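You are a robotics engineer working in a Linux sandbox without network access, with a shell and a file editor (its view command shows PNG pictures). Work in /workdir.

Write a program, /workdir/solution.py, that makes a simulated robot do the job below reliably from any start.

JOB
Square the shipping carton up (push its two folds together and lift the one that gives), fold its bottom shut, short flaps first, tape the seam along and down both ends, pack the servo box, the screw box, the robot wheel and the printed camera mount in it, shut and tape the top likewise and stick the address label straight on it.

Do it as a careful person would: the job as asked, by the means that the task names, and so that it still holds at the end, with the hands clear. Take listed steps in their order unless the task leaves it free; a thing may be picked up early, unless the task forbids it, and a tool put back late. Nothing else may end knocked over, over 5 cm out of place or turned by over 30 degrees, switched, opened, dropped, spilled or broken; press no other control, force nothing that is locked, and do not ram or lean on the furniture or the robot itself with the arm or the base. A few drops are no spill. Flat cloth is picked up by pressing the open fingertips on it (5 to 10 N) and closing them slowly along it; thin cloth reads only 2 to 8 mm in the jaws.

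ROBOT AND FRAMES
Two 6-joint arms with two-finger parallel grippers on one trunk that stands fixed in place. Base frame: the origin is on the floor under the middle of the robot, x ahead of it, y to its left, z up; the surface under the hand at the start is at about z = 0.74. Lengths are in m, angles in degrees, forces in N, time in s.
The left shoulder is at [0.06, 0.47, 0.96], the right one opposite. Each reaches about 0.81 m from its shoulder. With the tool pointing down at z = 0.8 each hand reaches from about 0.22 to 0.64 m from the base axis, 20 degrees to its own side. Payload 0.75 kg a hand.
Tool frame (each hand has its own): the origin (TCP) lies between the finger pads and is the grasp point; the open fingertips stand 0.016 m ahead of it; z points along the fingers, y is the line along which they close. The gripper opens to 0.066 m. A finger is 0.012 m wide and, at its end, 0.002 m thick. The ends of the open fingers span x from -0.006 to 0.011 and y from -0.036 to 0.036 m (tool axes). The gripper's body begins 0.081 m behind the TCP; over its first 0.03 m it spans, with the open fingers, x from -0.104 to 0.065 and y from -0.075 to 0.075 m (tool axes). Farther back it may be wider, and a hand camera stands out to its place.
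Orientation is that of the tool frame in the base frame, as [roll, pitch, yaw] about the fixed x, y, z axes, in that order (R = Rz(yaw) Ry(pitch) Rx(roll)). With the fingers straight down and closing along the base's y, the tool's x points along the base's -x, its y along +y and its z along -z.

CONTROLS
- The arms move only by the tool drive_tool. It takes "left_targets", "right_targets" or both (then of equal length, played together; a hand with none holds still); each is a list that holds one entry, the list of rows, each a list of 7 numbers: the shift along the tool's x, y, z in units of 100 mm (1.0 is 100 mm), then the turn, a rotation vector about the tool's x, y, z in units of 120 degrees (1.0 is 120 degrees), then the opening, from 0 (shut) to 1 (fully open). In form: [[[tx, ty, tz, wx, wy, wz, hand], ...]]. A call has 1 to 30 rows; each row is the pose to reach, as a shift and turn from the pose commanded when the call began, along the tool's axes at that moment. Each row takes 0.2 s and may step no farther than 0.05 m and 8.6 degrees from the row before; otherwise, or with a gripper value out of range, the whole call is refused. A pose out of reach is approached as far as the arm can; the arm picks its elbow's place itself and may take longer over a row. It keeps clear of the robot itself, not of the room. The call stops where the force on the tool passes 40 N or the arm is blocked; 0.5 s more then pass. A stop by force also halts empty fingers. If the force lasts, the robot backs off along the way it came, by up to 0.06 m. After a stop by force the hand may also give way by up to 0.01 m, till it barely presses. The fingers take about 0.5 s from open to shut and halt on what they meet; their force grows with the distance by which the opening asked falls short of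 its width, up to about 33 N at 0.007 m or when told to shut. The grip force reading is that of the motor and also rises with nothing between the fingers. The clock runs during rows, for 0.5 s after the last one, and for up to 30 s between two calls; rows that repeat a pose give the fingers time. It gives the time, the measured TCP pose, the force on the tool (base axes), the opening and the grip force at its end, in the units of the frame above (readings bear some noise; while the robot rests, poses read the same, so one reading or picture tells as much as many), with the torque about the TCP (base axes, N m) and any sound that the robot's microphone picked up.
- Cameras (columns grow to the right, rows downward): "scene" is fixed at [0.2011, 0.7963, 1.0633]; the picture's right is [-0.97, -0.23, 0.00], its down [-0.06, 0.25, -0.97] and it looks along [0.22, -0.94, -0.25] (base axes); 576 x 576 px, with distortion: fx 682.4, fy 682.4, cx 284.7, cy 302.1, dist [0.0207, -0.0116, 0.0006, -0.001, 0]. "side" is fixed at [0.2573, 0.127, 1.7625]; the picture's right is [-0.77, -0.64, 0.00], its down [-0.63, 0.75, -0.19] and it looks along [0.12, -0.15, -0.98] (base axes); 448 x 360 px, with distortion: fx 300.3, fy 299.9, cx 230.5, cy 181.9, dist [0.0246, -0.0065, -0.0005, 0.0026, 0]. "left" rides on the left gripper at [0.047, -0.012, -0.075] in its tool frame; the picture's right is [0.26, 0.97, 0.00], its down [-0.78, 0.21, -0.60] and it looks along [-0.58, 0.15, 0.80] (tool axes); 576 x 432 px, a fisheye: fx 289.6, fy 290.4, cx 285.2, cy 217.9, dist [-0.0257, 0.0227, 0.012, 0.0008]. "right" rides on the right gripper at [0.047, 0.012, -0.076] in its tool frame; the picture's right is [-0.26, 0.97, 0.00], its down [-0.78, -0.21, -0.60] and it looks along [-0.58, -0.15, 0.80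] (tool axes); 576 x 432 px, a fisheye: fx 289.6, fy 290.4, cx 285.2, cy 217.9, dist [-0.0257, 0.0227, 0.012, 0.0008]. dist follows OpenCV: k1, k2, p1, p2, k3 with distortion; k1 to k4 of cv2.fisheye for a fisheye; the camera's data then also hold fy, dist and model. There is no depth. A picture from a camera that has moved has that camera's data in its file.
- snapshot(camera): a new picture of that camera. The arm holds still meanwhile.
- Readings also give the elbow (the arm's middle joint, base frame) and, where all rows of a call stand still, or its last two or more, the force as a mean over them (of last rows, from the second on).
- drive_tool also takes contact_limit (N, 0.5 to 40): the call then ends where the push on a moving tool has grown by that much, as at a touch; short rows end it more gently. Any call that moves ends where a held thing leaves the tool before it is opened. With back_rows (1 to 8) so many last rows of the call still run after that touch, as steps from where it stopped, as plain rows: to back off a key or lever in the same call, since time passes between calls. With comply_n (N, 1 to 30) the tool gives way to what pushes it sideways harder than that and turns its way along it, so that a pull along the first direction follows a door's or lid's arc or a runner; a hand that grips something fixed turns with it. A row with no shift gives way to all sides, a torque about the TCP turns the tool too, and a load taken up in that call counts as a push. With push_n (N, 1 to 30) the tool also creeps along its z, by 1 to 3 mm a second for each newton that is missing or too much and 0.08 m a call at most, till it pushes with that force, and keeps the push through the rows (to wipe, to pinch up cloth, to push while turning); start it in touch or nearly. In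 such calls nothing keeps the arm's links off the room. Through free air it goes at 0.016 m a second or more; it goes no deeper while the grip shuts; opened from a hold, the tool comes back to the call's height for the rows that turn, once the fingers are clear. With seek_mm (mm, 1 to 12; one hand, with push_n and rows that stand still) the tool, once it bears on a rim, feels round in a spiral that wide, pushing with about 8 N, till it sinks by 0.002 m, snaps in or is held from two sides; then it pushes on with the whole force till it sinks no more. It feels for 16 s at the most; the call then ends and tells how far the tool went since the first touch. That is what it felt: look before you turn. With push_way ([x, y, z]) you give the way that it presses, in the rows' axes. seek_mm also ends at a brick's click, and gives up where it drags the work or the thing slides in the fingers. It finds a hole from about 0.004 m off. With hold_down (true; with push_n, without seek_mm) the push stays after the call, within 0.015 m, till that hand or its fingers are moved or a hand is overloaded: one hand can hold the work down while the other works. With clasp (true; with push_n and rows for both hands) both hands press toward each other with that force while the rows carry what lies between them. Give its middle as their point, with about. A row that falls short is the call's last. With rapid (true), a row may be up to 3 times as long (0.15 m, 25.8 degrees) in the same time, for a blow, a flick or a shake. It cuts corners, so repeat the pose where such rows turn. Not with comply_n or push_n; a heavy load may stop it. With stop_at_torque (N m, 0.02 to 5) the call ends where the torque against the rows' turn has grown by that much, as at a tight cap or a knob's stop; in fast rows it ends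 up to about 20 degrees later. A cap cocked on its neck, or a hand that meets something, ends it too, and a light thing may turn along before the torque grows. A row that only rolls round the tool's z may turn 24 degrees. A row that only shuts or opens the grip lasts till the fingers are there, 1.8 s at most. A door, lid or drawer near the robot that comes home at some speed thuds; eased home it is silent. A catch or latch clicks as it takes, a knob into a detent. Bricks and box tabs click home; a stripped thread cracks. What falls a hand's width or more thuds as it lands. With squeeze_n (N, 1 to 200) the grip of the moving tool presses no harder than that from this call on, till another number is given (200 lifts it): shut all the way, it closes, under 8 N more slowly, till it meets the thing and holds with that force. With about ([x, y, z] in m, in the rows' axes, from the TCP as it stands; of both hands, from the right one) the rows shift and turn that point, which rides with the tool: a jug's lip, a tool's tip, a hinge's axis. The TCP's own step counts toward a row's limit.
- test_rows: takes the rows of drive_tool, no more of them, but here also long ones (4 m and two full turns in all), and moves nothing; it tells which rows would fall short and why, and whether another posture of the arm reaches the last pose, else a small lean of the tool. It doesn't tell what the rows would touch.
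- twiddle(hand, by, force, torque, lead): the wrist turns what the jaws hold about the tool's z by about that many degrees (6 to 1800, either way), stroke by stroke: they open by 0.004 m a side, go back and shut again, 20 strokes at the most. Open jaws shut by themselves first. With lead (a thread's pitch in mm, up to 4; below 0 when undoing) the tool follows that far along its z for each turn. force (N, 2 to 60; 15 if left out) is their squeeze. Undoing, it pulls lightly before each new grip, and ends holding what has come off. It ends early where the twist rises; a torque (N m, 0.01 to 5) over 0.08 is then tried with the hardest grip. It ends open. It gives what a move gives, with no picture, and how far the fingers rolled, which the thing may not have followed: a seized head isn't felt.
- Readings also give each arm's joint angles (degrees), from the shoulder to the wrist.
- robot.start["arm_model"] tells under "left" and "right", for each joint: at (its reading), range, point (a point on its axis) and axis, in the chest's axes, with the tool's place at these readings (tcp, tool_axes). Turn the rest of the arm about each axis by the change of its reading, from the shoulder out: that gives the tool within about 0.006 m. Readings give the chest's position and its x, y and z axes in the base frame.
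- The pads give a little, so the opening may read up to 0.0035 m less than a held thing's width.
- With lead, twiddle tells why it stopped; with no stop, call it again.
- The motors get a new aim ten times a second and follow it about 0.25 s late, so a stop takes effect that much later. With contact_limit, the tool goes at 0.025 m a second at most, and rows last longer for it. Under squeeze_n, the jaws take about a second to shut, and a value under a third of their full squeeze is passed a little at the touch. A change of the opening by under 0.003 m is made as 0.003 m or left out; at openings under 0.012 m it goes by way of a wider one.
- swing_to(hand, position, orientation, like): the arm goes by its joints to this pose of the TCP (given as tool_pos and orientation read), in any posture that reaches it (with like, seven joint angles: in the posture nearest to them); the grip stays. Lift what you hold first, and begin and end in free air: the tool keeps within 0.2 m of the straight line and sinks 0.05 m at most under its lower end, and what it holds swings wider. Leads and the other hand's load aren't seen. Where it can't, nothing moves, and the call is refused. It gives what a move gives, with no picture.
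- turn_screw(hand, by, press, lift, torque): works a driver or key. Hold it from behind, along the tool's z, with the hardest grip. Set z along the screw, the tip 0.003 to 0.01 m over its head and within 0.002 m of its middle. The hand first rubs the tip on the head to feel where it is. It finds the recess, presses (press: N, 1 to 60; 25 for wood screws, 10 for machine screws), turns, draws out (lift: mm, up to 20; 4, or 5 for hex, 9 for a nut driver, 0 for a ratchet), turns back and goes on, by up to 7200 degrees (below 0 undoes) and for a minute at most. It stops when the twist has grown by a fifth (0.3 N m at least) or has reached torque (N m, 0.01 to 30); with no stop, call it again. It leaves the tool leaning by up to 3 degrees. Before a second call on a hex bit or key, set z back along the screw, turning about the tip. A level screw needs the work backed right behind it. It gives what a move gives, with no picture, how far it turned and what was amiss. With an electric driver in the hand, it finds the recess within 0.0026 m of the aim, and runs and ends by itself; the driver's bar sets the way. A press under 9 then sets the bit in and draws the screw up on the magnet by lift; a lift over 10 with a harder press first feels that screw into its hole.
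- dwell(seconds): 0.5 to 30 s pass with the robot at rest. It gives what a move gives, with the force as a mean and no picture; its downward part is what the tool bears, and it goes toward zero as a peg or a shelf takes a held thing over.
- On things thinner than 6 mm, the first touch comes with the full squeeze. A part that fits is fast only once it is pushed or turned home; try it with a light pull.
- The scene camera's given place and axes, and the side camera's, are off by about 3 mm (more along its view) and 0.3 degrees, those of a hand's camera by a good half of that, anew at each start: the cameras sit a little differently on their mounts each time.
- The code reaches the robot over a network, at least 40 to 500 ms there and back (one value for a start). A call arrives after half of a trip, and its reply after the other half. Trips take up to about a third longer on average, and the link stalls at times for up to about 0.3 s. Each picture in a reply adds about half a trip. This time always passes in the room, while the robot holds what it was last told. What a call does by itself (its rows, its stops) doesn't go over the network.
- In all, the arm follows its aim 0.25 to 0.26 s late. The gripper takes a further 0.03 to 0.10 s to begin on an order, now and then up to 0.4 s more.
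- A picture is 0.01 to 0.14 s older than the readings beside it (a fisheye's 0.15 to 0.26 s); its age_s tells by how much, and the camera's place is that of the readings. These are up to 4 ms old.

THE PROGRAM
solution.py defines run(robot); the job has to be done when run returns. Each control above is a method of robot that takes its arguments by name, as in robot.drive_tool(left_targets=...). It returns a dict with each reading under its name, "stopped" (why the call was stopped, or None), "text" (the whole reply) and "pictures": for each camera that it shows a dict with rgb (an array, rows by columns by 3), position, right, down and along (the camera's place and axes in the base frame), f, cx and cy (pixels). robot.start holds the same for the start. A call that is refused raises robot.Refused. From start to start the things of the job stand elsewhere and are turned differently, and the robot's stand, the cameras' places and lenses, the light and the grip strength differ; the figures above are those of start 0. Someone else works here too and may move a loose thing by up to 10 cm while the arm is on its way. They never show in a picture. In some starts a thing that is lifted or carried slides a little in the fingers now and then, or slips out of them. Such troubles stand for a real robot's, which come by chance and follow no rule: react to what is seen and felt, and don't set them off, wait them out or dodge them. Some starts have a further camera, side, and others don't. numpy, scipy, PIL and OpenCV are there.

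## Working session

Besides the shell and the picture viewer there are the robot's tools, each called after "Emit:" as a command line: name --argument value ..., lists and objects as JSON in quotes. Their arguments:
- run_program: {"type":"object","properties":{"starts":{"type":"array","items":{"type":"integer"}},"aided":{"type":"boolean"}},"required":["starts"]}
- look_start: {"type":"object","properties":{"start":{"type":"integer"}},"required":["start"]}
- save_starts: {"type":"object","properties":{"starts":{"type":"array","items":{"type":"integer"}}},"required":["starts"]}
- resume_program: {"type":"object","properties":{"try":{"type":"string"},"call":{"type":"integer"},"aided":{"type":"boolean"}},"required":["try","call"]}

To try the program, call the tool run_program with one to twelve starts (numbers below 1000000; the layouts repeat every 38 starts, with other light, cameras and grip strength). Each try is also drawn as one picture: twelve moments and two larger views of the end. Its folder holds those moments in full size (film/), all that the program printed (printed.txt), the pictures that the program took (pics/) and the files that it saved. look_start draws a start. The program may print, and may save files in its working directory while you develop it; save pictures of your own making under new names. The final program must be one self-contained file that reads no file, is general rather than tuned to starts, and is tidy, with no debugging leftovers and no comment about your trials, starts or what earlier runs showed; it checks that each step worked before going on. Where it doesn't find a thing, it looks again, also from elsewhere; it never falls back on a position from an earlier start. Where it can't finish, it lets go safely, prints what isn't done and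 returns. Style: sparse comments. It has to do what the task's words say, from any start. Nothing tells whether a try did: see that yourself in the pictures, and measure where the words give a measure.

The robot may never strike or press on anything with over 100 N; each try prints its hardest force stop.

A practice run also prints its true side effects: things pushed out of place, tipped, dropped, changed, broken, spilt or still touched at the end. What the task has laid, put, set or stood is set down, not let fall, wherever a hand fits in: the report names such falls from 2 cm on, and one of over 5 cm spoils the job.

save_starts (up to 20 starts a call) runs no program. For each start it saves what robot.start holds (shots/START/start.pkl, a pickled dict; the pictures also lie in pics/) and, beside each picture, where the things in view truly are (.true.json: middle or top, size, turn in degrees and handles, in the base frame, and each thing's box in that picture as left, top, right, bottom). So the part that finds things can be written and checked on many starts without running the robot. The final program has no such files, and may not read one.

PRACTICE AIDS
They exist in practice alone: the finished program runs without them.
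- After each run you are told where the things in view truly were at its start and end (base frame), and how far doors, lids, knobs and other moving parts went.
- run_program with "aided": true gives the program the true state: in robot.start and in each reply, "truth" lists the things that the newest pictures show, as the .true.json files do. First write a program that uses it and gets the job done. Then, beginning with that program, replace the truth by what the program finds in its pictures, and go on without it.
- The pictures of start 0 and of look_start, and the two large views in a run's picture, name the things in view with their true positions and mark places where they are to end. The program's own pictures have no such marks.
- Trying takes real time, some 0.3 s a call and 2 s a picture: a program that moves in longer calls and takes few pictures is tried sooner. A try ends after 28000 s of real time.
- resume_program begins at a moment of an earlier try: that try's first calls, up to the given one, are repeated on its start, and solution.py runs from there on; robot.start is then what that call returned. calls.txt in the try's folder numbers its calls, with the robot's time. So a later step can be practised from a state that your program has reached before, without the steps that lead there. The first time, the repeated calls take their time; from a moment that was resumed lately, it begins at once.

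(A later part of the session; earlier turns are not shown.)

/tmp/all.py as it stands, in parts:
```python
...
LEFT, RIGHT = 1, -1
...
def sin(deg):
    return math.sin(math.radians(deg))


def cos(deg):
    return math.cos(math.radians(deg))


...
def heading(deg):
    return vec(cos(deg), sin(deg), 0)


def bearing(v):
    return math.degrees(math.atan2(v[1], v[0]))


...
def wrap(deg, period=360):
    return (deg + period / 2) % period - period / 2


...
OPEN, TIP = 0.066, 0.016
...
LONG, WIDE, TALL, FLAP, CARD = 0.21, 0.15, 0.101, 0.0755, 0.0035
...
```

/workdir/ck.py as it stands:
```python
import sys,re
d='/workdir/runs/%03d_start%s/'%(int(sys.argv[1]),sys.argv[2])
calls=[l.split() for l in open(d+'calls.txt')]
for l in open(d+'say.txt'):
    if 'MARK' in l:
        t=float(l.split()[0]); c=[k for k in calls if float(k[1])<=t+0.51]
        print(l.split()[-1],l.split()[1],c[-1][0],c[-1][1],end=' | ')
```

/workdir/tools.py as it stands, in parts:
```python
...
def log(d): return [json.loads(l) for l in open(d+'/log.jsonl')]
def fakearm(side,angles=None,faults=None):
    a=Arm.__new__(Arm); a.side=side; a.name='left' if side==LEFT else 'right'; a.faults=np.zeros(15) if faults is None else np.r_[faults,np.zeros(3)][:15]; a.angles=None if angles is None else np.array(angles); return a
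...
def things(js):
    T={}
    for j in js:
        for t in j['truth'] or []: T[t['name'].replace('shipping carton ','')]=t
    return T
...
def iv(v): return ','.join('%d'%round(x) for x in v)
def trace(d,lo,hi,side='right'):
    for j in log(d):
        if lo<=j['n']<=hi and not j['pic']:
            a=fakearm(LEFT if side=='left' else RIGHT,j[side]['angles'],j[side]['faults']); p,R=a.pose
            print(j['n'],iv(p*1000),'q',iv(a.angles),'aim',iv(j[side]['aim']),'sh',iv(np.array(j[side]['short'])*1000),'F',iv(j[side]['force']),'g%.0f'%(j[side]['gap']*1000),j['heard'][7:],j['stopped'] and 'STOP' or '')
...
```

```bash
cd /workdir && for s in 28 29 32 33; do echo == $s; sed -n '/MARK stood/,/FAILED\|MARK folded/p' runs/082_start$s/say.txt | cut -c1-170 | head -30; done
```

```text
== 28
165 #108 MARK stood
186 #121 fold_short (300,-124,866 -84) lbf=63 lw=87 rbf=64
190 #124 fit 382,-120,-84,88,-1,64,0,64 share 0.93 (300,-124,866 -84) lbf=63 lw=87 rbf=64
208 #132 crease (293,-128,866 -82) lbf=63 lw=88 rbf=92
217 #137 STOP stopped in row 8 (right hand): the held thing left the tool; the commanded pose is now the
224 #140 crease (290,-122,866 -82) lbf=94 lw=87 rbf=92
227 #143 fit 372,-117,-82,89,0,92,0,95 share 0.87 (290,-122,866 -82) lbf=94 lw=87 rbf=92
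247 #156 fold_long (252,-96,862 -100) bbf=8 fbf=52 lbf=94 lw=88 rbf=92
250 #159 fit 330,-112,-99,88,48,85,9,94 share 0.83 (252,-96,862 -100) bbf=8 fbf=52 lbf=94 lw=88 rbf=92
270 #172 fold_long (228,-91,860 -102) bbf=8 fbf=52 lbf=94 lw=88 rbf=92
273 #175 fit 305,-110,-102,88,47,91,10,95 share 0.74 (228,-91,860 -102) bbf=8 fbf=52 lbf=94 lw=88 rbf=92
294 #188 fold_long (192,-96,844 -100) bbf=7 fbf=52 lbf=94 lw=88 rbf=92
297 #191 fit 260,-114,-101,87,33,95,21,96 share 0.53 (192,-96,844 -100) bbf=7 fbf=52 lbf=94 lw=88 rbf=92
299 #194 fit 258,-115,-100,92,35,98,21,97 share 0.55 (192,-96,844 -100) bbf=7 fbf=52 lbf=94 lw=88 rbf=92
299 #194 FAILED Failed('the carton is not to be seen')
== 29
193 #142 MARK stood
214 #155 fold_short (299,-110,866 -85) lbf=63 lw=87 rbf=64
218 #158 fit 378,-104,-84,87,-1,63,1,64 share 0.87 (299,-110,866 -85) lbf=63 lw=87 rbf=64
230 #164 STOP stopped in row 8 (right hand): the held thing left the tool; the commanded pose is now the
237 #167 crease (297,-115,866 -82) lbf=63 lw=88 rbf=92
246 #172 STOP stopped in row 8 (right hand): the held thing left the tool; the commanded pose is now the
252 #175 crease (297,-108,866 -83) lbf=96 lw=87 rbf=92
256 #178 fit 375,-100,-83,87,-1,92,1,78 share 0.81 (297,-108,866 -83) lbf=96 lw=87 rbf=92
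269 #184 STOP stopped in row 8 (right hand): the held thing left the tool; the commanded pose is now the
276 #187 crease (300,-107,866 -82) lbf=98 lw=87 rbf=92
280 #190 fit 378,-97,-82,88,-1,91,1,98 share 0.78 (300,-107,866 -82) lbf=98 lw=87 rbf=92
301 #203 fold_long (305,-89,866 -99) bbf=52 btf=2 fbf=53 lbf=98 lw=87 rbf=92
304 #206 fit 382,-103,-99,86,50,88,54,86 share 0.84 (305,-89,866 -99) bbf=52 fbf=53 lbf=98 lw=87 rbf=92
304 #206 MARK folded
== 32
197 #151 MARK stood
218 #164 fold_short (265,-128,866 -84) lbf=63 lw=87 rbf=64
222 #167 fit 353,-119,-83,88,0,62,1,63 share 0.81 (265,-128,866 -84) lbf=63 lw=87 rbf=64
240 #175 crease (260,-127,866 -82) lbf=63 lw=88 rbf=89
254 #182 crease (263,-133,866 -81) lbf=88 lw=88 rbf=88
258 #185 fit 350,-122,-81,89,0,87,-3,86 share 0.75 (263,-133,866 -81) lbf=88 lw=88 rbf=88
270 #190 STOP stopped in row 4 (right hand): the held thing left the tool; the commanded pose is now the
272 #191 STOP stopped in row 5 (right hand): the held thing left the tool; the commanded pose is now the
278 #194 crease (259,-136,866 -79) lbf=88 lw=87 rbf=94
287 #199 STOP stopped in row 8 (right hand): the held thing left the tool; the commanded pose is now the
294 #202 crease (257,-133,866 -77) lbf=94 lw=87 rbf=92
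297 #205 fit 342,-118,-77,90,1,91,-2,92 share 0.78 (257,-133,866 -77) lbf=94 lw=87 rbf=92
319 #218 fold_long (220,-121,862 -90) bbf=16 fbf=42 lbf=94 lw=87 rbf=91
322 #221 fit 305,-121,-90,89,-4,92,16,93 share 0.64 (220,-121,862 -90) bbf=16 fbf=42 lbf=94 lw=87 rbf=91
343 #234 fold_long (261,-157,905 -81) bbf=19 fbf=13 lbf=94 lw=91 rbf=91
346 #237 fit 317,-196,-82,88,32,88,18,90 share 0.82 (230,-208,866 -82) bbf=18 fbf=32 lbf=93 lw=88 rbf=91
368 #250 SHORT left hand out of reach, approached as far as the arm can: row 9 (row 9: the arm is stretched; short by 0.004 m and 0.0 degrees)
368 #251 fold_long (219,-204,862 -88) bbf=52 fbf=52 lbf=93 lw=87 rbf=91
372 #254 fit 305,-202,-88,87,51,87,52,86 share 0.69 (219,-204,862 -88) bbf=52 fbf=52 lbf=93 lw=87 rbf=91
372 #254 MARK folded
== 33
276 #212 MARK stood
298 #226 fold_short (269,-123,866 -86) lbf=63 lw=88 rbf=64
303 #229 fit 346,-120,-85,88,2,63,1,63 share 0.88 (269,-123,866 -86) lbf=63 lw=88 rbf=64
316 #235 STOP stopped in row 8 (right hand): the held thing left the tool; the commanded pose is now the
323 #238 crease (268,-128,866 -84) lbf=63 lw=88 rbf=89
337 #245 crease (270,-127,866 -83) lbf=88 lw=88 rbf=89
341 #248 fit 347,-121,-83,87,1,88,-1,89 share 0.76 (270,-127,866 -83) lbf=88 lw=88 rbf=89
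354 #254 STOP stopped in row 8 (right hand): the held thing left the tool; the commanded pose is now the
361 #257 crease (268,-133,866 -80) lbf=88 lw=87 rbf=93
366 #260 fit 343,-123,-80,88,2,91,-4,88 share 0.73 (268,-133,866 -80) lbf=88 lw=87 rbf=93
388 #273 fold_long (273,-112,866 -98) bbf=52 btf=2 fbf=52 lbf=90 lw=87 rbf=91
391 #276 fit 349,-127,-97,87,51,85,53,93 share 0.79 (273,-112,866 -98) bbf=52 fbf=52 lbf=90 lw=87 rbf=91
391 #276 MARK folded
```

```bash
cd /workdir && sed -n 90,130p tools.py; python3 - <<'E'
from tools import *
for s,lo,hi,side in ((34,90,100,'left'),(23,86,96,'right'),(26,144,154,'left')):
    print(s); trace('runs/082_start%d'%s,lo,hi,side)
E
```

```text
        if lo<=j['n']<=hi:
            T={t['name']:t for t in j['truth'] or []}; a=fakearm(LEFT if side=='left' else RIGHT,j[side]['angles'],j[side]['faults'])
            print(j['n'],'pic' if j['pic'] else iv(a.pose[0]*1000)+' q '+iv(a.angles)+' sh '+iv(np.array(j[side]['short'])*1000)+' F '+iv(j[side]['force']),*[iv(np.r_[np.array(T[n]['centre'])*1000,T[n]['yaw']]) for n in names if n in T],
                  ' '.join('%s=%.0f'%(''.join(w[0] for w in n.split()[2:]),t['now']) for n,t in sorted(T.items()) if 'now' in t and 'flap' in n and 1.5<abs(t['now']) and abs(t['now']-90)>3),'STOP'*bool(j['stopped']))
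def seen(d,lo,hi,ck='survey'):
    """shots with calls lo..hi as the program had them, with final faults and finger masks"""
    b=job_from(d.split('/')[-1],ck); out=[]
    for s,j in shots(d,{a.name:a for a in b.arms},sel=[k for k,j in enumerate(x for x in log(d) if x['pic']) if lo<=j['n']<=hi]):
        if s.arm is not None:
            s.balance(s.arm.white); s.fingers=s.arm.fingers if j[s.arm.name]['gap']>0.06 else None; out.append((s,j))
    return out
34
90 331,-27,993 q 59,29,64,10,65,67 aim 59,29,65,9,66,65 sh 0,0,-1 F -8,13,-3 g30  
91 333,-36,991 q 59,31,62,10,65,67 aim 59,31,62,9,67,65 sh 0,-1,-1 F -7,14,-2 g31  
92 334,-45,989 q 59,33,59,10,66,68 aim 59,33,59,9,68,66 sh 0,0,-3 F -6,15,-1 g31  
93 336,-54,979 q 59,34,59,11,63,67 aim 59,34,60,10,64,65 sh -1,0,-1 F 2,0,8 g31  
94 340,-56,976 q 58,29,71,16,48,63 aim 59,30,71,16,50,60 sh -4,-2,-12 F 3,-2,11 g27  
95 345,-55,979 q 56,25,81,28,34,51 aim 57,28,83,27,35,48 sh -9,0,-35 F -1,8,29 g26  
96 348,-53,977 q 56,25,83,32,31,48 aim 57,28,89,42,27,33 sh -14,1,-54 F -4,6,0 g28  STOP
97 352,-58,980 q 55,24,86,42,25,38 aim 57,28,89,42,27,33 sh -17,6,-57 F 3,6,33 g20  
98 352,-56,981 q 55,24,87,43,25,37 aim 56,28,92,46,25,29 sh -18,9,-72 F -5,7,0 g15  STOP
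99 341,-54,933 q 56,27,90,48,23,31 aim 56,28,92,46,25,29 sh -7,7,-24 F 0,1,8 g16  
100 342,-53,930 q 56,27,90,48,23,31 aim 56,28,92,46,25,29 sh -7,6,-21 F 1,0,11 g16  
23
86 380,-217,993 q 28,5,100,23,68,14 aim 29,5,100,22,69,14 sh 0,2,-1 F -7,-5,-1 g30  
87 380,-209,992 q 29,5,99,23,67,15 aim 30,6,99,22,68,15 sh -2,3,-2 F -6,-8,3 g30  
88 377,-197,987 q 31,6,99,23,67,16 aim 31,6,99,22,67,16 sh 0,0,-1 F -5,-7,2 g30  
89 377,-190,978 q 31,7,100,25,65,14 aim 32,7,100,24,65,15 sh -1,2,0 F 0,-4,7 g30  
90 382,-186,975 q 27,7,104,37,60,6 aim 29,8,105,35,60,5 sh -6,2,-12 F 4,-7,27 g26  
91 390,-192,972 q 24,7,106,42,58,2 aim 25,9,111,47,57,-9 sh -14,5,-29 F 0,-3,2 g30  STOP
92 395,-193,978 q 22,6,108,49,57,-7 aim 25,9,111,47,57,-9 sh -19,7,-34 F 6,-10,34 g21  
93 400,-198,980 q 21,6,109,51,57,-9 aim 23,12,114,56,56,-19 sh -23,8,-57 F -2,-4,4 g16  STOP
94 400,-195,979 q 20,6,111,58,56,-16 aim 23,12,114,56,56,-19 sh -23,6,-56 F -1,1,0 g18  STOP
95 383,-189,930 q 21,11,114,60,55,-22 aim 22,13,115,57,55,-22 sh -6,-6,-21 F 3,1,17 g17  
96 383,-189,929 q 21,11,114,60,54,-22 aim 22,13,115,57,55,-22 sh -5,-6,-20 F 2,2,16 g16  
26
144 376,-19,992 q 54,33,58,11,68,64 aim 54,33,58,11,69,60 sh -1,0,0 F -7,11,-2 g30  
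145 377,-28,991 q 54,35,55,10,69,65 aim 54,35,55,10,71,61 sh -1,-1,-1 F -8,13,-2 g31  
146 378,-34,989 q 55,36,53,10,69,66 aim 55,38,52,10,71,62 sh -1,-3,-3 F -8,14,0 g31  
147 380,-44,978 q 55,38,53,11,66,65 aim 55,38,52,11,68,61 sh -1,-2,0 F 3,0,7 g30  
148 385,-44,976 q 53,33,65,17,53,60 aim 54,34,65,18,53,55 sh -6,-6,-13 F 2,3,12 g27  
149 388,-47,980 q 52,28,76,29,38,48 aim 52,31,77,29,39,44 sh -9,-1,-37 F 0,9,27 g25  
150 390,-46,979 q 51,28,78,34,35,44 aim 51,31,84,43,31,30 sh -11,1,-56 F -3,4,2 g28  STOP
151 397,-45,982 q 50,27,82,43,30,35 aim 51,31,84,43,31,30 sh -18,1,-59 F 1,8,34 g21  
152 401,-42,984 q 50,26,82,44,29,33 aim 51,31,86,46,30,26 sh -23,3,-75 F -3,5,4 g16  STOP
153 398,-46,983 q 50,26,83,48,27,30 aim 51,31,86,46,30,26 sh -20,7,-74 F 2,5,40 g18  
154 398,-46,983 q 50,26,83,48,27,30 aim 51,31,86,46,30,26 sh -20,7,-74 F 1,5,39 g18  
```

```bash
cd /workdir && cat > t28.py <<'E'
from tools import *
def short_trace(d,lo,hi):
    for j in log(d):
        if lo<=j['n']<=hi and not j['pic']:
            T=things([j]); c=T.get('shipping carton')
            if not c: continue
            sq=next((T[n]['now'] for n in ('left wall','right wall') if n in T),None)
            if sq is None: sq=180-T['back wall']['now']
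            u=heading(c['yaw']); w=heading(c['yaw']+90); s=1 if u[1]<0 else -1; f=np.array(c['centre'])
            mid=f+0.0769*(sin(sq)*w+cos(sq)*u); u,w=u*s,w*s
            out=[]
            for side,n in ((LEFT,'left'),(RIGHT,'right')):
                a=fakearm(side,j[n]['angles'],j[n]['faults']); p,R=a.pose
                pad=p+TIP*R[:,2]-R[:,1]*np.sign(R[2,1])*j[n]['gap']/2-mid
                wo=pad@w; out.append(iv([1000*(0.105+side*(pad@u-wo*cos(sq)/sin(sq))),1000*(pad[2]-TALL/2),1000*wo]))
            print(j['n'],iv(np.r_[mid*1000,c['yaw'],sq]),'L',out[0],'R',out[1],' '.join('%s=%.0f'%(n[0]+n.split()[1][0],t['now']) for n,t in sorted(T.items()) if 'flap' in n and n.split()[0] in('left','right') and abs(t['now'])>0.5))
if __name__=='__main__':
    for s,lo,hi in ((34,87,95),(23,83,90),(26,141,149),(28,110,119)):
        print(s); short_trace('runs/082_start%d'%s,lo,hi)
E
python3 t28.py; grep -h "stand (" runs/08[02]*/say.txt | grep ",866" | sed 's/.*lw=//' | tr '\n' ' '; grep -n "def fit_box" -A22 src/*.py
```

```text
34
87 382,-124,866,-82,78 L -23,100,-36 R -19,100,14 
88 382,-124,866,-82,78 L -23,56,-36 R -18,57,14 
89 382,-124,866,-82,78 L -8,56,-37 R -2,57,14 
90 382,-126,866,-82,81 L -2,56,-37 R 6,56,15 lb=5 rb=5
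91 383,-127,866,-82,83 L 4,54,-37 R 13,54,14 lb=11 rb=12
92 383,-127,866,-82,85 L 13,52,-37 R 24,51,15 lb=19 rb=23
93 381,-130,866,-82,89 L 17,42,-34 R 38,42,14 lb=26 rb=40
94 384,-134,866,-82,93 L 18,39,-33 R 52,27,11 lb=29 rb=60
95 391,-143,866,-82,93 L 12,42,-33 R 60,12,10 lb=19 rb=76
23
83 356,-120,866,-82,78 L -19,99,-36 R -22,99,12 
84 356,-120,866,-82,78 L -19,55,-37 R -23,57,10 
85 356,-121,866,-82,78 L -6,56,-36 R -7,56,12 
86 356,-121,866,-82,83 L 0,56,-37 R 1,56,11 lb=5 rb=4
87 356,-123,866,-82,84 L 7,55,-37 R 10,55,12 lb=11 rb=12
88 355,-115,866,-82,90 L 19,51,-36 R 13,50,10 lb=22 rb=17
89 355,-111,866,-82,93 L 32,41,-34 R 16,41,11 lb=38 rb=23
90 358,-107,866,-81,94 L 43,29,-33 R 21,38,12 lb=54 rb=28
26
141 429,-117,866,-82,74 L -20,99,-41 R -20,102,11 
142 429,-117,866,-82,74 L -18,57,-41 R -20,61,11 
143 429,-118,866,-82,74 L -7,56,-39 R -5,57,10 
144 429,-118,866,-82,80 L -2,55,-39 R 4,57,12 lb=3 rb=3
145 428,-116,866,-82,90 L 3,54,-38 R 9,53,11 lb=7 rb=7
146 429,-116,866,-82,90 L 9,52,-39 R 15,51,11 lb=14 rb=13
147 430,-115,866,-81,90 L 20,41,-39 R 22,42,11 lb=29 rb=25
148 432,-118,866,-82,94 L 20,39,-37 R 37,32,9 lb=31 rb=45
149 437,-134,866,-83,93 L 13,44,-37 R 59,12,7 lb=20 rb=76
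28
110 381,-125,866,-82,80 L -17,58,-23 R -23,56,14 
111 381,-128,866,-82,80 L -6,54,-24 R -6,56,14 
112 382,-130,866,-81,83 L 1,54,-22 R 3,56,14 lb=6 rb=7
113 381,-128,866,-81,88 L 8,53,-22 R 8,55,15 lb=12 rb=12
114 382,-127,866,-81,89 L 18,50,-23 R 19,49,13 lb=22 rb=24
115 381,-127,866,-81,89 L 31,43,-23 R 30,43,13 lb=37 rb=37
116 379,-127,866,-81,91 L 38,33,-22 R 44,28,13 lb=52 rb=57
117 379,-127,866,-80,92 L 43,15,-21 R 47,10,11 lb=74 rb=77
118 379,-127,866,-80,92 L 41,-6,-21 R 43,-10,11 lb=102 rb=103
119 381,-126,866,-80,92 L 40,-12,-21 R 39,-17,12 lb=110 rb=111
79 79 78 83 79 78 76 82 78 79 85 88 81 78 80 74 78 80 72 84 83 78 78 78 src/scene.py:62:def fit_box(shots, depth, guesses):
src/scene.py-63-    model, sigma = functools.partial(standing, depth), np.r_[PLACE, 5, [20] * 4]
src/scene.py-64-    fit = best_fit(shots, model, guesses, sigma)
src/scene.py-65-    other = swung(shots, model, fit.x)
src/scene.py-66-    wrong = np.abs(other - fit.x) > 25
src/scene.py-67-    if wrong[4::2].any() or wrong.any() and max(fit.x[4::2]) < 30:
src/scene.py-68-        return Fit(shots, lambda x: [model(*x)], np.where(wrong, other, fit.x), sigma, (9, 6, 4, 3))
src/scene.py-69-    return fit
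src/scene.py-70-
src/scene.py-71-
src/scene.py-72-def find_item(shots, name, area=BENCH):
src/scene.py-73-    place, score = spot_item(shots, name, area)
src/scene.py-74-    if name == 'robot wheel' or score < 0.25:
src/scene.py-75-        return place if score >= 0.25 else None
src/scene.py-76-    guesses = [overlay(shots, lambda x: item(name, *x), place + (0, 0, k), (0.007, 0.007, 12)) for k in (0, 45, 90, 135)]
src/scene.py-77-    best = max((Fit(shots, lambda x: [item(name, *x)], guess, PLACE, (10, 6, 4, 3)) for guess in guesses), key=lambda fit: fit.share)
src/scene.py-78-    return best.x if best.share > 0.3 else None
src/scene.py-79-
src/scene.py-80-
src/scene.py-81-def find_label(shots, area=((0.35, 0.75), (-0.3, 0.4))):
src/scene.py-82-    """The label's middle and the way from its loose end to the feeder."""
src/scene.py-83-    patches = (-1, 0, 0, 0.17, 0.17), (1, 0, 0, 0.115, 0.115), (-1, -0.026, 0, *LABEL), (0, -0.08, 0, 0.04, 0.2)
src/scene.py-84-    (x, y, yaw), score = spot(shots, 'slate', LABEL_Z, patches, area, range(-70, 71, 7), 0.004)
```

```bash
cd /workdir; grep -n "def fold_short" -A24 src_071/job4.py | grep -n "arc\|0.0" | head; ls old exp | tr '\n' ' '; grep -n "def hand_points" -A16 src/*.py
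```

```text
3:18-        def at(arm, inward, height, dip, gap=0.03, force=0.0):
4:19-            way, aside = u * arm.side, np.clip((90 - self.box[3]) * 0.002, -0.024, 0.024) * arm.side
5:20-            spot = top - (LONG / 2 - inward + abs(aside * cos(self.box[3]))) * way + height * Z - (0.01 + aside) * w
10:25-            astride = 0.072 * sin(flap) - 0.02
11:26-            arc = ((astride, 0.1, 62, 0.044), (astride, 0.072 * cos(flap) - 0.016, 68, 0.044), (-0.006, 0.056, 68, 0.036),
12:27-                   (0.004, 0.055, 68, 0.03, 1), (0.013, 0.053, 68, 0.03, 2), (0.022, 0.049, 68, 0.03, 3), (0.032, 0.041, 66, 0.03, 3),
13:28-                   (0.041, 0.027, 58, 0.024, 4), (0.045, 0.01, 50, 0.015, 4), (0.043, -0.01, 45, 0.015, 4), (0.038, -0.024, 45, 0.015, 4))
14:29-            return [at(arm, inward, height, min(dip, steep), *more) for inward, height, dip, *more in arc]
18:33-        self.bot.travel(paths, self.height, 0.044)
19:34-        self.bot.settle(*self.arms, within=0.003, tries=1)
exp: e1.py e10.py e11.py e12.py e13.py e14.py e15.py e16.py e17.py e18.py e19.py e2.py e20.py e21.py e3.py e4.py e5.py e6.py e7.py e8.py e9.py l1.py l2.py r1.py r2.py r3.py stand_in.py util.py  old: chk.py src1 tools.py src/room.py:16:def hand_points(poses, opening):
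src/room.py-17-    fingers = [(x, s * (opening / 2 + out), z) for s in (1, -1) for x in (-0.006, 0.008)
src/room.py-18-               for out, z in ((0.002, TIP), (0.008, -0.01), (0.016, -0.035), (0.026, -0.06))]
src/room.py-19-    rail = [(x, y, z) for x in (-0.03, 0.022) for y in (-0.075, -0.04, 0, 0.04, 0.075) for z in (-0.081, -0.105)]
src/room.py-20-    bracket = [(x, y, z) for y in (-0.021, 0.021) for x, z in ((-0.065, -0.085), (-0.104, -0.098), (-0.104, -0.135))]
src/room.py-21-    camera = [(0.065, y, z) for y in (-0.025, 0.025) for z in (-0.078, -0.11)]
src/room.py-22-    own = np.array(fingers + rail + bracket + camera)
src/room.py-23-    return np.concatenate([pose[0] + own @ pose[1].T for pose in poses])
src/room.py-24-
src/room.py-25-
src/room.py-26-def footprint(x, y, yaw, length, width, ahead=0.0):
src/room.py-27-    u, w = np.meshgrid(np.linspace(-0.5, 0.5, 13) * length + ahead, np.linspace(-0.5, 0.5, 9) * width)
src/room.py-28-    return vec(x, y, TABLE + 0.005) + np.outer(u, heading(yaw)) + np.outer(w, heading(yaw + 90))
src/room.py-29-
src/room.py-30-
src/room.py-31-def flat_print(place):
src/room.py-32-    return footprint(*place, 0.366, 0.252, WIDE / 2)
```

```bash
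cd /workdir && cat > t29.py <<'E'
from tools import *
def long_trace(d,lo,hi):
    for j in log(d):
        if lo<=j['n']<=hi and not j['pic']:
            T=things([j]); c=T.get('shipping carton')
            if not c: continue
            sq=next((T[n]['now'] for n in ('left wall','right wall') if n in T),None)
            if sq is None: sq=180-T['back wall']['now']
            u=heading(c['yaw']); w=heading(c['yaw']+90); s=1 if u[1]<0 else -1; f=np.array(c['centre'])
            mid=f+0.0769*(sin(sq)*w+cos(sq)*u); u,w=u*s,w*s
            out=[]
            for side,n in ((LEFT,'left'),(RIGHT,'right')):
                a=fakearm(side,j[n]['angles'],j[n]['faults']); p,R=a.pose
                pad=p+TIP*R[:,2]+R[:,1]*np.sign(R[:,1]@w*side)*j[n]['gap']/2-mid
                out.append(iv([1000*(0.08+side*(pad@w)),1000*(pad[2]-TALL/2),1000*(pad@u),wrap(bearing(R[:,2])-bearing(u*side))])+' sh '+iv(np.array(j[n]['short'])*1000))
            print(j['n'],iv(np.r_[mid*1000,c['yaw'],sq]),'L',out[0],'R',out[1],' '.join('%s=%.0f'%(n[0]+n.split()[1][0],t['now']) for n,t in sorted(T.items()) if 'flap' in n and n.split()[0] in('front','back') and abs(t['now'])>1.5))
if __name__=='__main__':
    for s,lo,hi in ((28,144,156),(32,206,218),(33,261,273)):
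        print(s); long_trace('runs/082_start%d'%s,lo,hi)
E
python3 t29.py
```

```text
28
144 367,-115,866,-82,87 L -18,114,23,0 sh 2,0,0 R -22,135,-16,-2 sh 3,1,-22 
145 367,-115,866,-82,87 L -16,59,24,1 sh 1,1,-5 R -28,74,-19,-3 sh -2,-2,-21 
146 367,-115,866,-82,87 L -17,55,25,0 sh 1,1,0 R -22,47,-14,1 sh 3,4,8 bb=3
147 368,-116,866,-93,92 L 9,54,36,10 sh 4,0,1 R 1,45,-24,11 sh -4,9,11 bb=13 fb=14
148 365,-116,867,-97,90 L 19,50,33,14 sh 8,3,2 R 11,49,-21,15 sh -3,6,4 bb=15 fb=24
149 359,-116,866,-99,87 L 24,50,29,15 sh 18,6,-2 R 12,48,-19,16 sh -3,3,-1 bb=16 fb=28
150 352,-115,866,-101,87 L 46,43,24,18 sh 10,3,-3 R 11,40,-19,19 sh -4,3,0 bb=23 fb=50 ft=2
151 335,-109,866,-100,87 L 102,31,3,21 sh -26,-10,-1 R 7,35,-18,19 sh 4,-4,-5 bb=20 fb=55 ft=3
152 327,-112,864,-100,87 L 101,27,4,20 sh -16,-7,-6 R 1,23,-22,19 sh 4,-4,-1 bb=14 fb=60 ft=4
153 319,-113,861,-100,87 L 103,16,7,18 sh -8,-3,-1 R -4,8,-23,20 sh 5,-4,7 bb=8 fb=85 ft=2
154 306,-119,854,-100,88 L 99,16,10,17 sh 9,5,-1 R -18,10,-29,19 sh 3,-1,5 bb=8 fb=90
155 306,-119,854,-100,88 L 98,15,11,17 sh 10,5,-1 R -18,8,-29,19 sh 3,0,6 bb=8 fb=90
156 327,-112,862,-100,88 L 56,117,44,18 sh -1,3,1 R -33,124,-45,17 sh 1,1,-6 bb=8 fb=52
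32
206 333,-119,866,-77,87 L -13,119,24,0 sh 2,3,-5 R -26,125,-16,-1 sh 3,4,-11 
207 333,-119,866,-77,87 L -12,60,24,0 sh 2,3,-5 R -30,70,-15,-2 sh -1,4,-17 
208 334,-117,866,-78,87 L -12,58,24,1 sh 0,0,-3 R -26,52,-22,1 sh 2,-2,2 
209 333,-119,866,-88,92 L 13,63,34,10 sh 6,1,-8 R -3,51,-33,10 sh -3,1,5 bb=12 fb=12
210 327,-120,866,-90,87 L 29,58,26,12 sh 6,3,-4 R 4,50,-27,13 sh 0,1,3 bb=16 fb=23
211 321,-120,866,-94,87 L 38,52,21,16 sh 11,3,-4 R 8,49,-28,17 sh 1,-4,-2 bb=19 fb=36 ft=2
212 318,-120,866,-94,87 L 74,33,4,18 sh -16,-8,7 R 13,46,-26,16 sh 2,-5,-6 bb=26 fb=72 ft=4
213 317,-120,866,-94,87 L 82,25,1,19 sh -18,-9,5 R 16,38,-24,16 sh 1,-3,-8 bb=34 fb=80 ft=5
214 307,-121,866,-93,88 L 87,18,3,17 sh -10,-6,2 R 2,23,-20,16 sh -3,1,-3 bb=29 bt=-5 fb=86 ft=7
215 291,-124,865,-90,88 L 92,15,7,13 sh 1,0,-5 R -9,1,-16,15 sh 1,3,9 bb=19 bt=-2 fb=74 ft=9
216 289,-127,862,-89,88 L 84,15,10,11 sh 11,6,-8 R -11,-2,-18,14 sh 1,2,9 bb=16 fb=70
217 290,-127,862,-89,88 L 84,15,10,11 sh 11,6,-9 R -10,-3,-17,13 sh 1,2,9 bb=16 fb=67
218 297,-124,862,-90,87 L 49,115,34,13 sh 4,3,3 R -40,120,-42,12 sh 0,2,-2 bb=16 fb=42
33
261 344,-123,866,-80,87 L -21,120,22,0 sh -1,2,-5 R -19,123,-18,-1 sh 1,2,-9 
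262 344,-123,866,-80,87 L -22,59,22,0 sh 0,3,-4 R -23,61,-19,-1 sh -3,0,-8 
263 343,-122,866,-80,87 L -21,57,21,0 sh 1,0,-2 R -20,53,-18,-1 sh 0,0,1 
264 344,-124,866,-89,92 L 3,59,31,8 sh 4,1,-3 R 5,56,-27,8 sh -4,5,-1 bb=12 fb=12
265 340,-123,866,-95,90 L 17,56,30,14 sh 7,1,-2 R 15,55,-26,14 sh -2,1,-2 bb=15 fb=20
266 338,-124,866,-95,87 L 19,54,25,13 sh 13,6,-7 R 23,52,-23,14 sh 1,-3,-5 bb=24 fb=22
267 340,-124,866,-96,87 L 33,44,18,15 sh 5,2,-4 R 38,43,-23,16 sh 6,-6,-4 bb=43 bt=2 fb=44
268 340,-124,866,-96,87 L 57,28,5,18 sh -16,-7,2 R 47,32,-23,17 sh 10,-8,-1 bb=61 bt=2 fb=73
269 340,-124,866,-96,87 L 60,19,5,18 sh -16,-6,1 R 49,21,-22,17 sh 10,-7,-1 bb=73 bt=2 fb=83
270 341,-124,866,-96,88 L 61,12,5,17 sh -18,-6,-2 R 48,8,-19,17 sh 6,-4,2 bb=90 bt=3 fb=90
271 346,-125,866,-96,88 L 32,12,20,15 sh 8,5,-8 R 47,7,-19,15 sh 1,-3,-4 bb=90 bt=6 fb=90 ft=-5
272 346,-125,866,-96,88 L 30,12,21,15 sh 10,5,-8 R 47,7,-19,15 sh 0,-2,-4 bb=90 bt=7 fb=90 ft=-5
273 349,-126,866,-98,87 L -2,108,42,17 sh 6,0,5 R 3,111,-37,15 sh -11,11,2 bb=52 bt=2 fb=52
```

```bash
cd /workdir && cp -r src src_082 && grep -n "^def pointing" -A8 src/kin.py; grep -n "^def frame" -A8 src/kin.py; grep -n "^def by_tip" -A4 src/*.py; sed -n 1,64p src/dbg.py; python3 ck.py 082 28; python3 ck.py 082 34
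```

```text
86:def pointing(azimuth, dip, roll=0):
87-    """Tool axes with the jaws level and the camera underneath, then rolled."""
88-    return frame(slant(heading(azimuth), dip), y=heading(azimuth + 90)) @ turn(Z, roll)
89-
90-
91-# -------------------------------------------------------------- kinematics
92-
93-UPPER, FORE, HAND, CRANK = 0.30594, 0.3, 0.2, math.atan2(0.06, 0.3)
94-Q_LOW, Q_HIGH = vec(-175, -104, 14, -175, -105, -175), vec(175, 70, 163, 175, 126, 175)
77:def frame(z, x=None, y=None):
78-    z = unit(z)
79-    if x is not None:
80-        x = unit(x - z * (z @ x))
81-        return np.column_stack([x, np.cross(z, x), z])
82-    y = unit(y - z * (z @ y))
83-    return np.column_stack([np.cross(y, z), y, z])
84-
85-
src/room.py:35:def by_tip(tip, R):
src/room.py-36-    return tip - TIP * R[:, 2], R


import json as _json, pickle as _pickle, os as _os, time as _time
np.set_printoptions(precision=4, suppress=True, linewidth=200)
_init, _take = Robot.__init__, Robot.take


class _Api:
    def __init__(self, robot, bot):
        self._r, self._bot = robot, bot

    def __getattr__(self, name):
        return getattr(self._r, name)

    def snapshot(self, camera):
        reply = self._r.snapshot(camera=camera)
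        _note(self._bot, reply)
        return reply


def _note(self, reply):
    self.last.update({k: v for k, v in reply.items() if k != 'pictures'})
    self.calls += 1
    with open('log.jsonl', 'a') as f:
        f.write(_json.dumps({'n': self.calls, 't': self.last['time_s'], 'heard': self.heard.strip(), 'stopped': reply.get('stopped'), 'truth': reply.get('truth'), 'pic': list(reply.get('pictures') or ()),
                             'white': {a.name: list(map(float, a.white)) for a in self.arms if a.white is not None}, 'tag': getattr(self, 'tag', ''),
                             **{a.name: {'angles': a.angles.tolist(), 'faults': a.faults.tolist(), 'aim': a.aim.tolist(), 'short': a.short.tolist(), 'gap': a.gap, 'force': a.force.tolist(), 'grip': self.last[a.name + '_gripper_force']} for a in self.arms}}) + '\n')


def _start(self, robot):
    self.last, self.calls = {k: v for k, v in robot.start.items() if k != 'pictures'}, 0
    _init(self, robot)
    self.api = _Api(robot, self)
    self.loud = 0
    global BOT
    BOT = self


def _keep(self, reply):
    r = _take(self, reply)
    _note(self, reply)
    if reply.get('stopped'): say('STOP', str(reply['stopped'])[:90])
    elif re.search('reach|short|clear', reply['text']): say('SHORT', *[l[:200] for l in reply['text'].split('\n') if re.search('reach|short|clear', l)])
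    return r


Robot.__init__, Robot.take = _start, _keep


def truth(cams=()):
    for c in cams:
        BOT.api.snapshot(camera=c)
    return {t['name'].replace('shipping carton ', ''): t for t in BOT.last.get('truth') or []}


def say(*a):
    with open('say.txt', 'a') as f:
        print('%.0f #%d' % (BOT.last['time_s'], BOT.calls), *a, file=f)


def mm(v):
    return (np.asarray(v) * 1000).round().astype(int)


survey #14 14 16.8 | square #95 95 144.7 | stood #108 108 165.4 | failed_folded #194 194 299.1 | survey #14 14 17.4 | square #74 74 107.8 | stood #86 86 126.9 | failed_folded #131 131 198.5 | 
```

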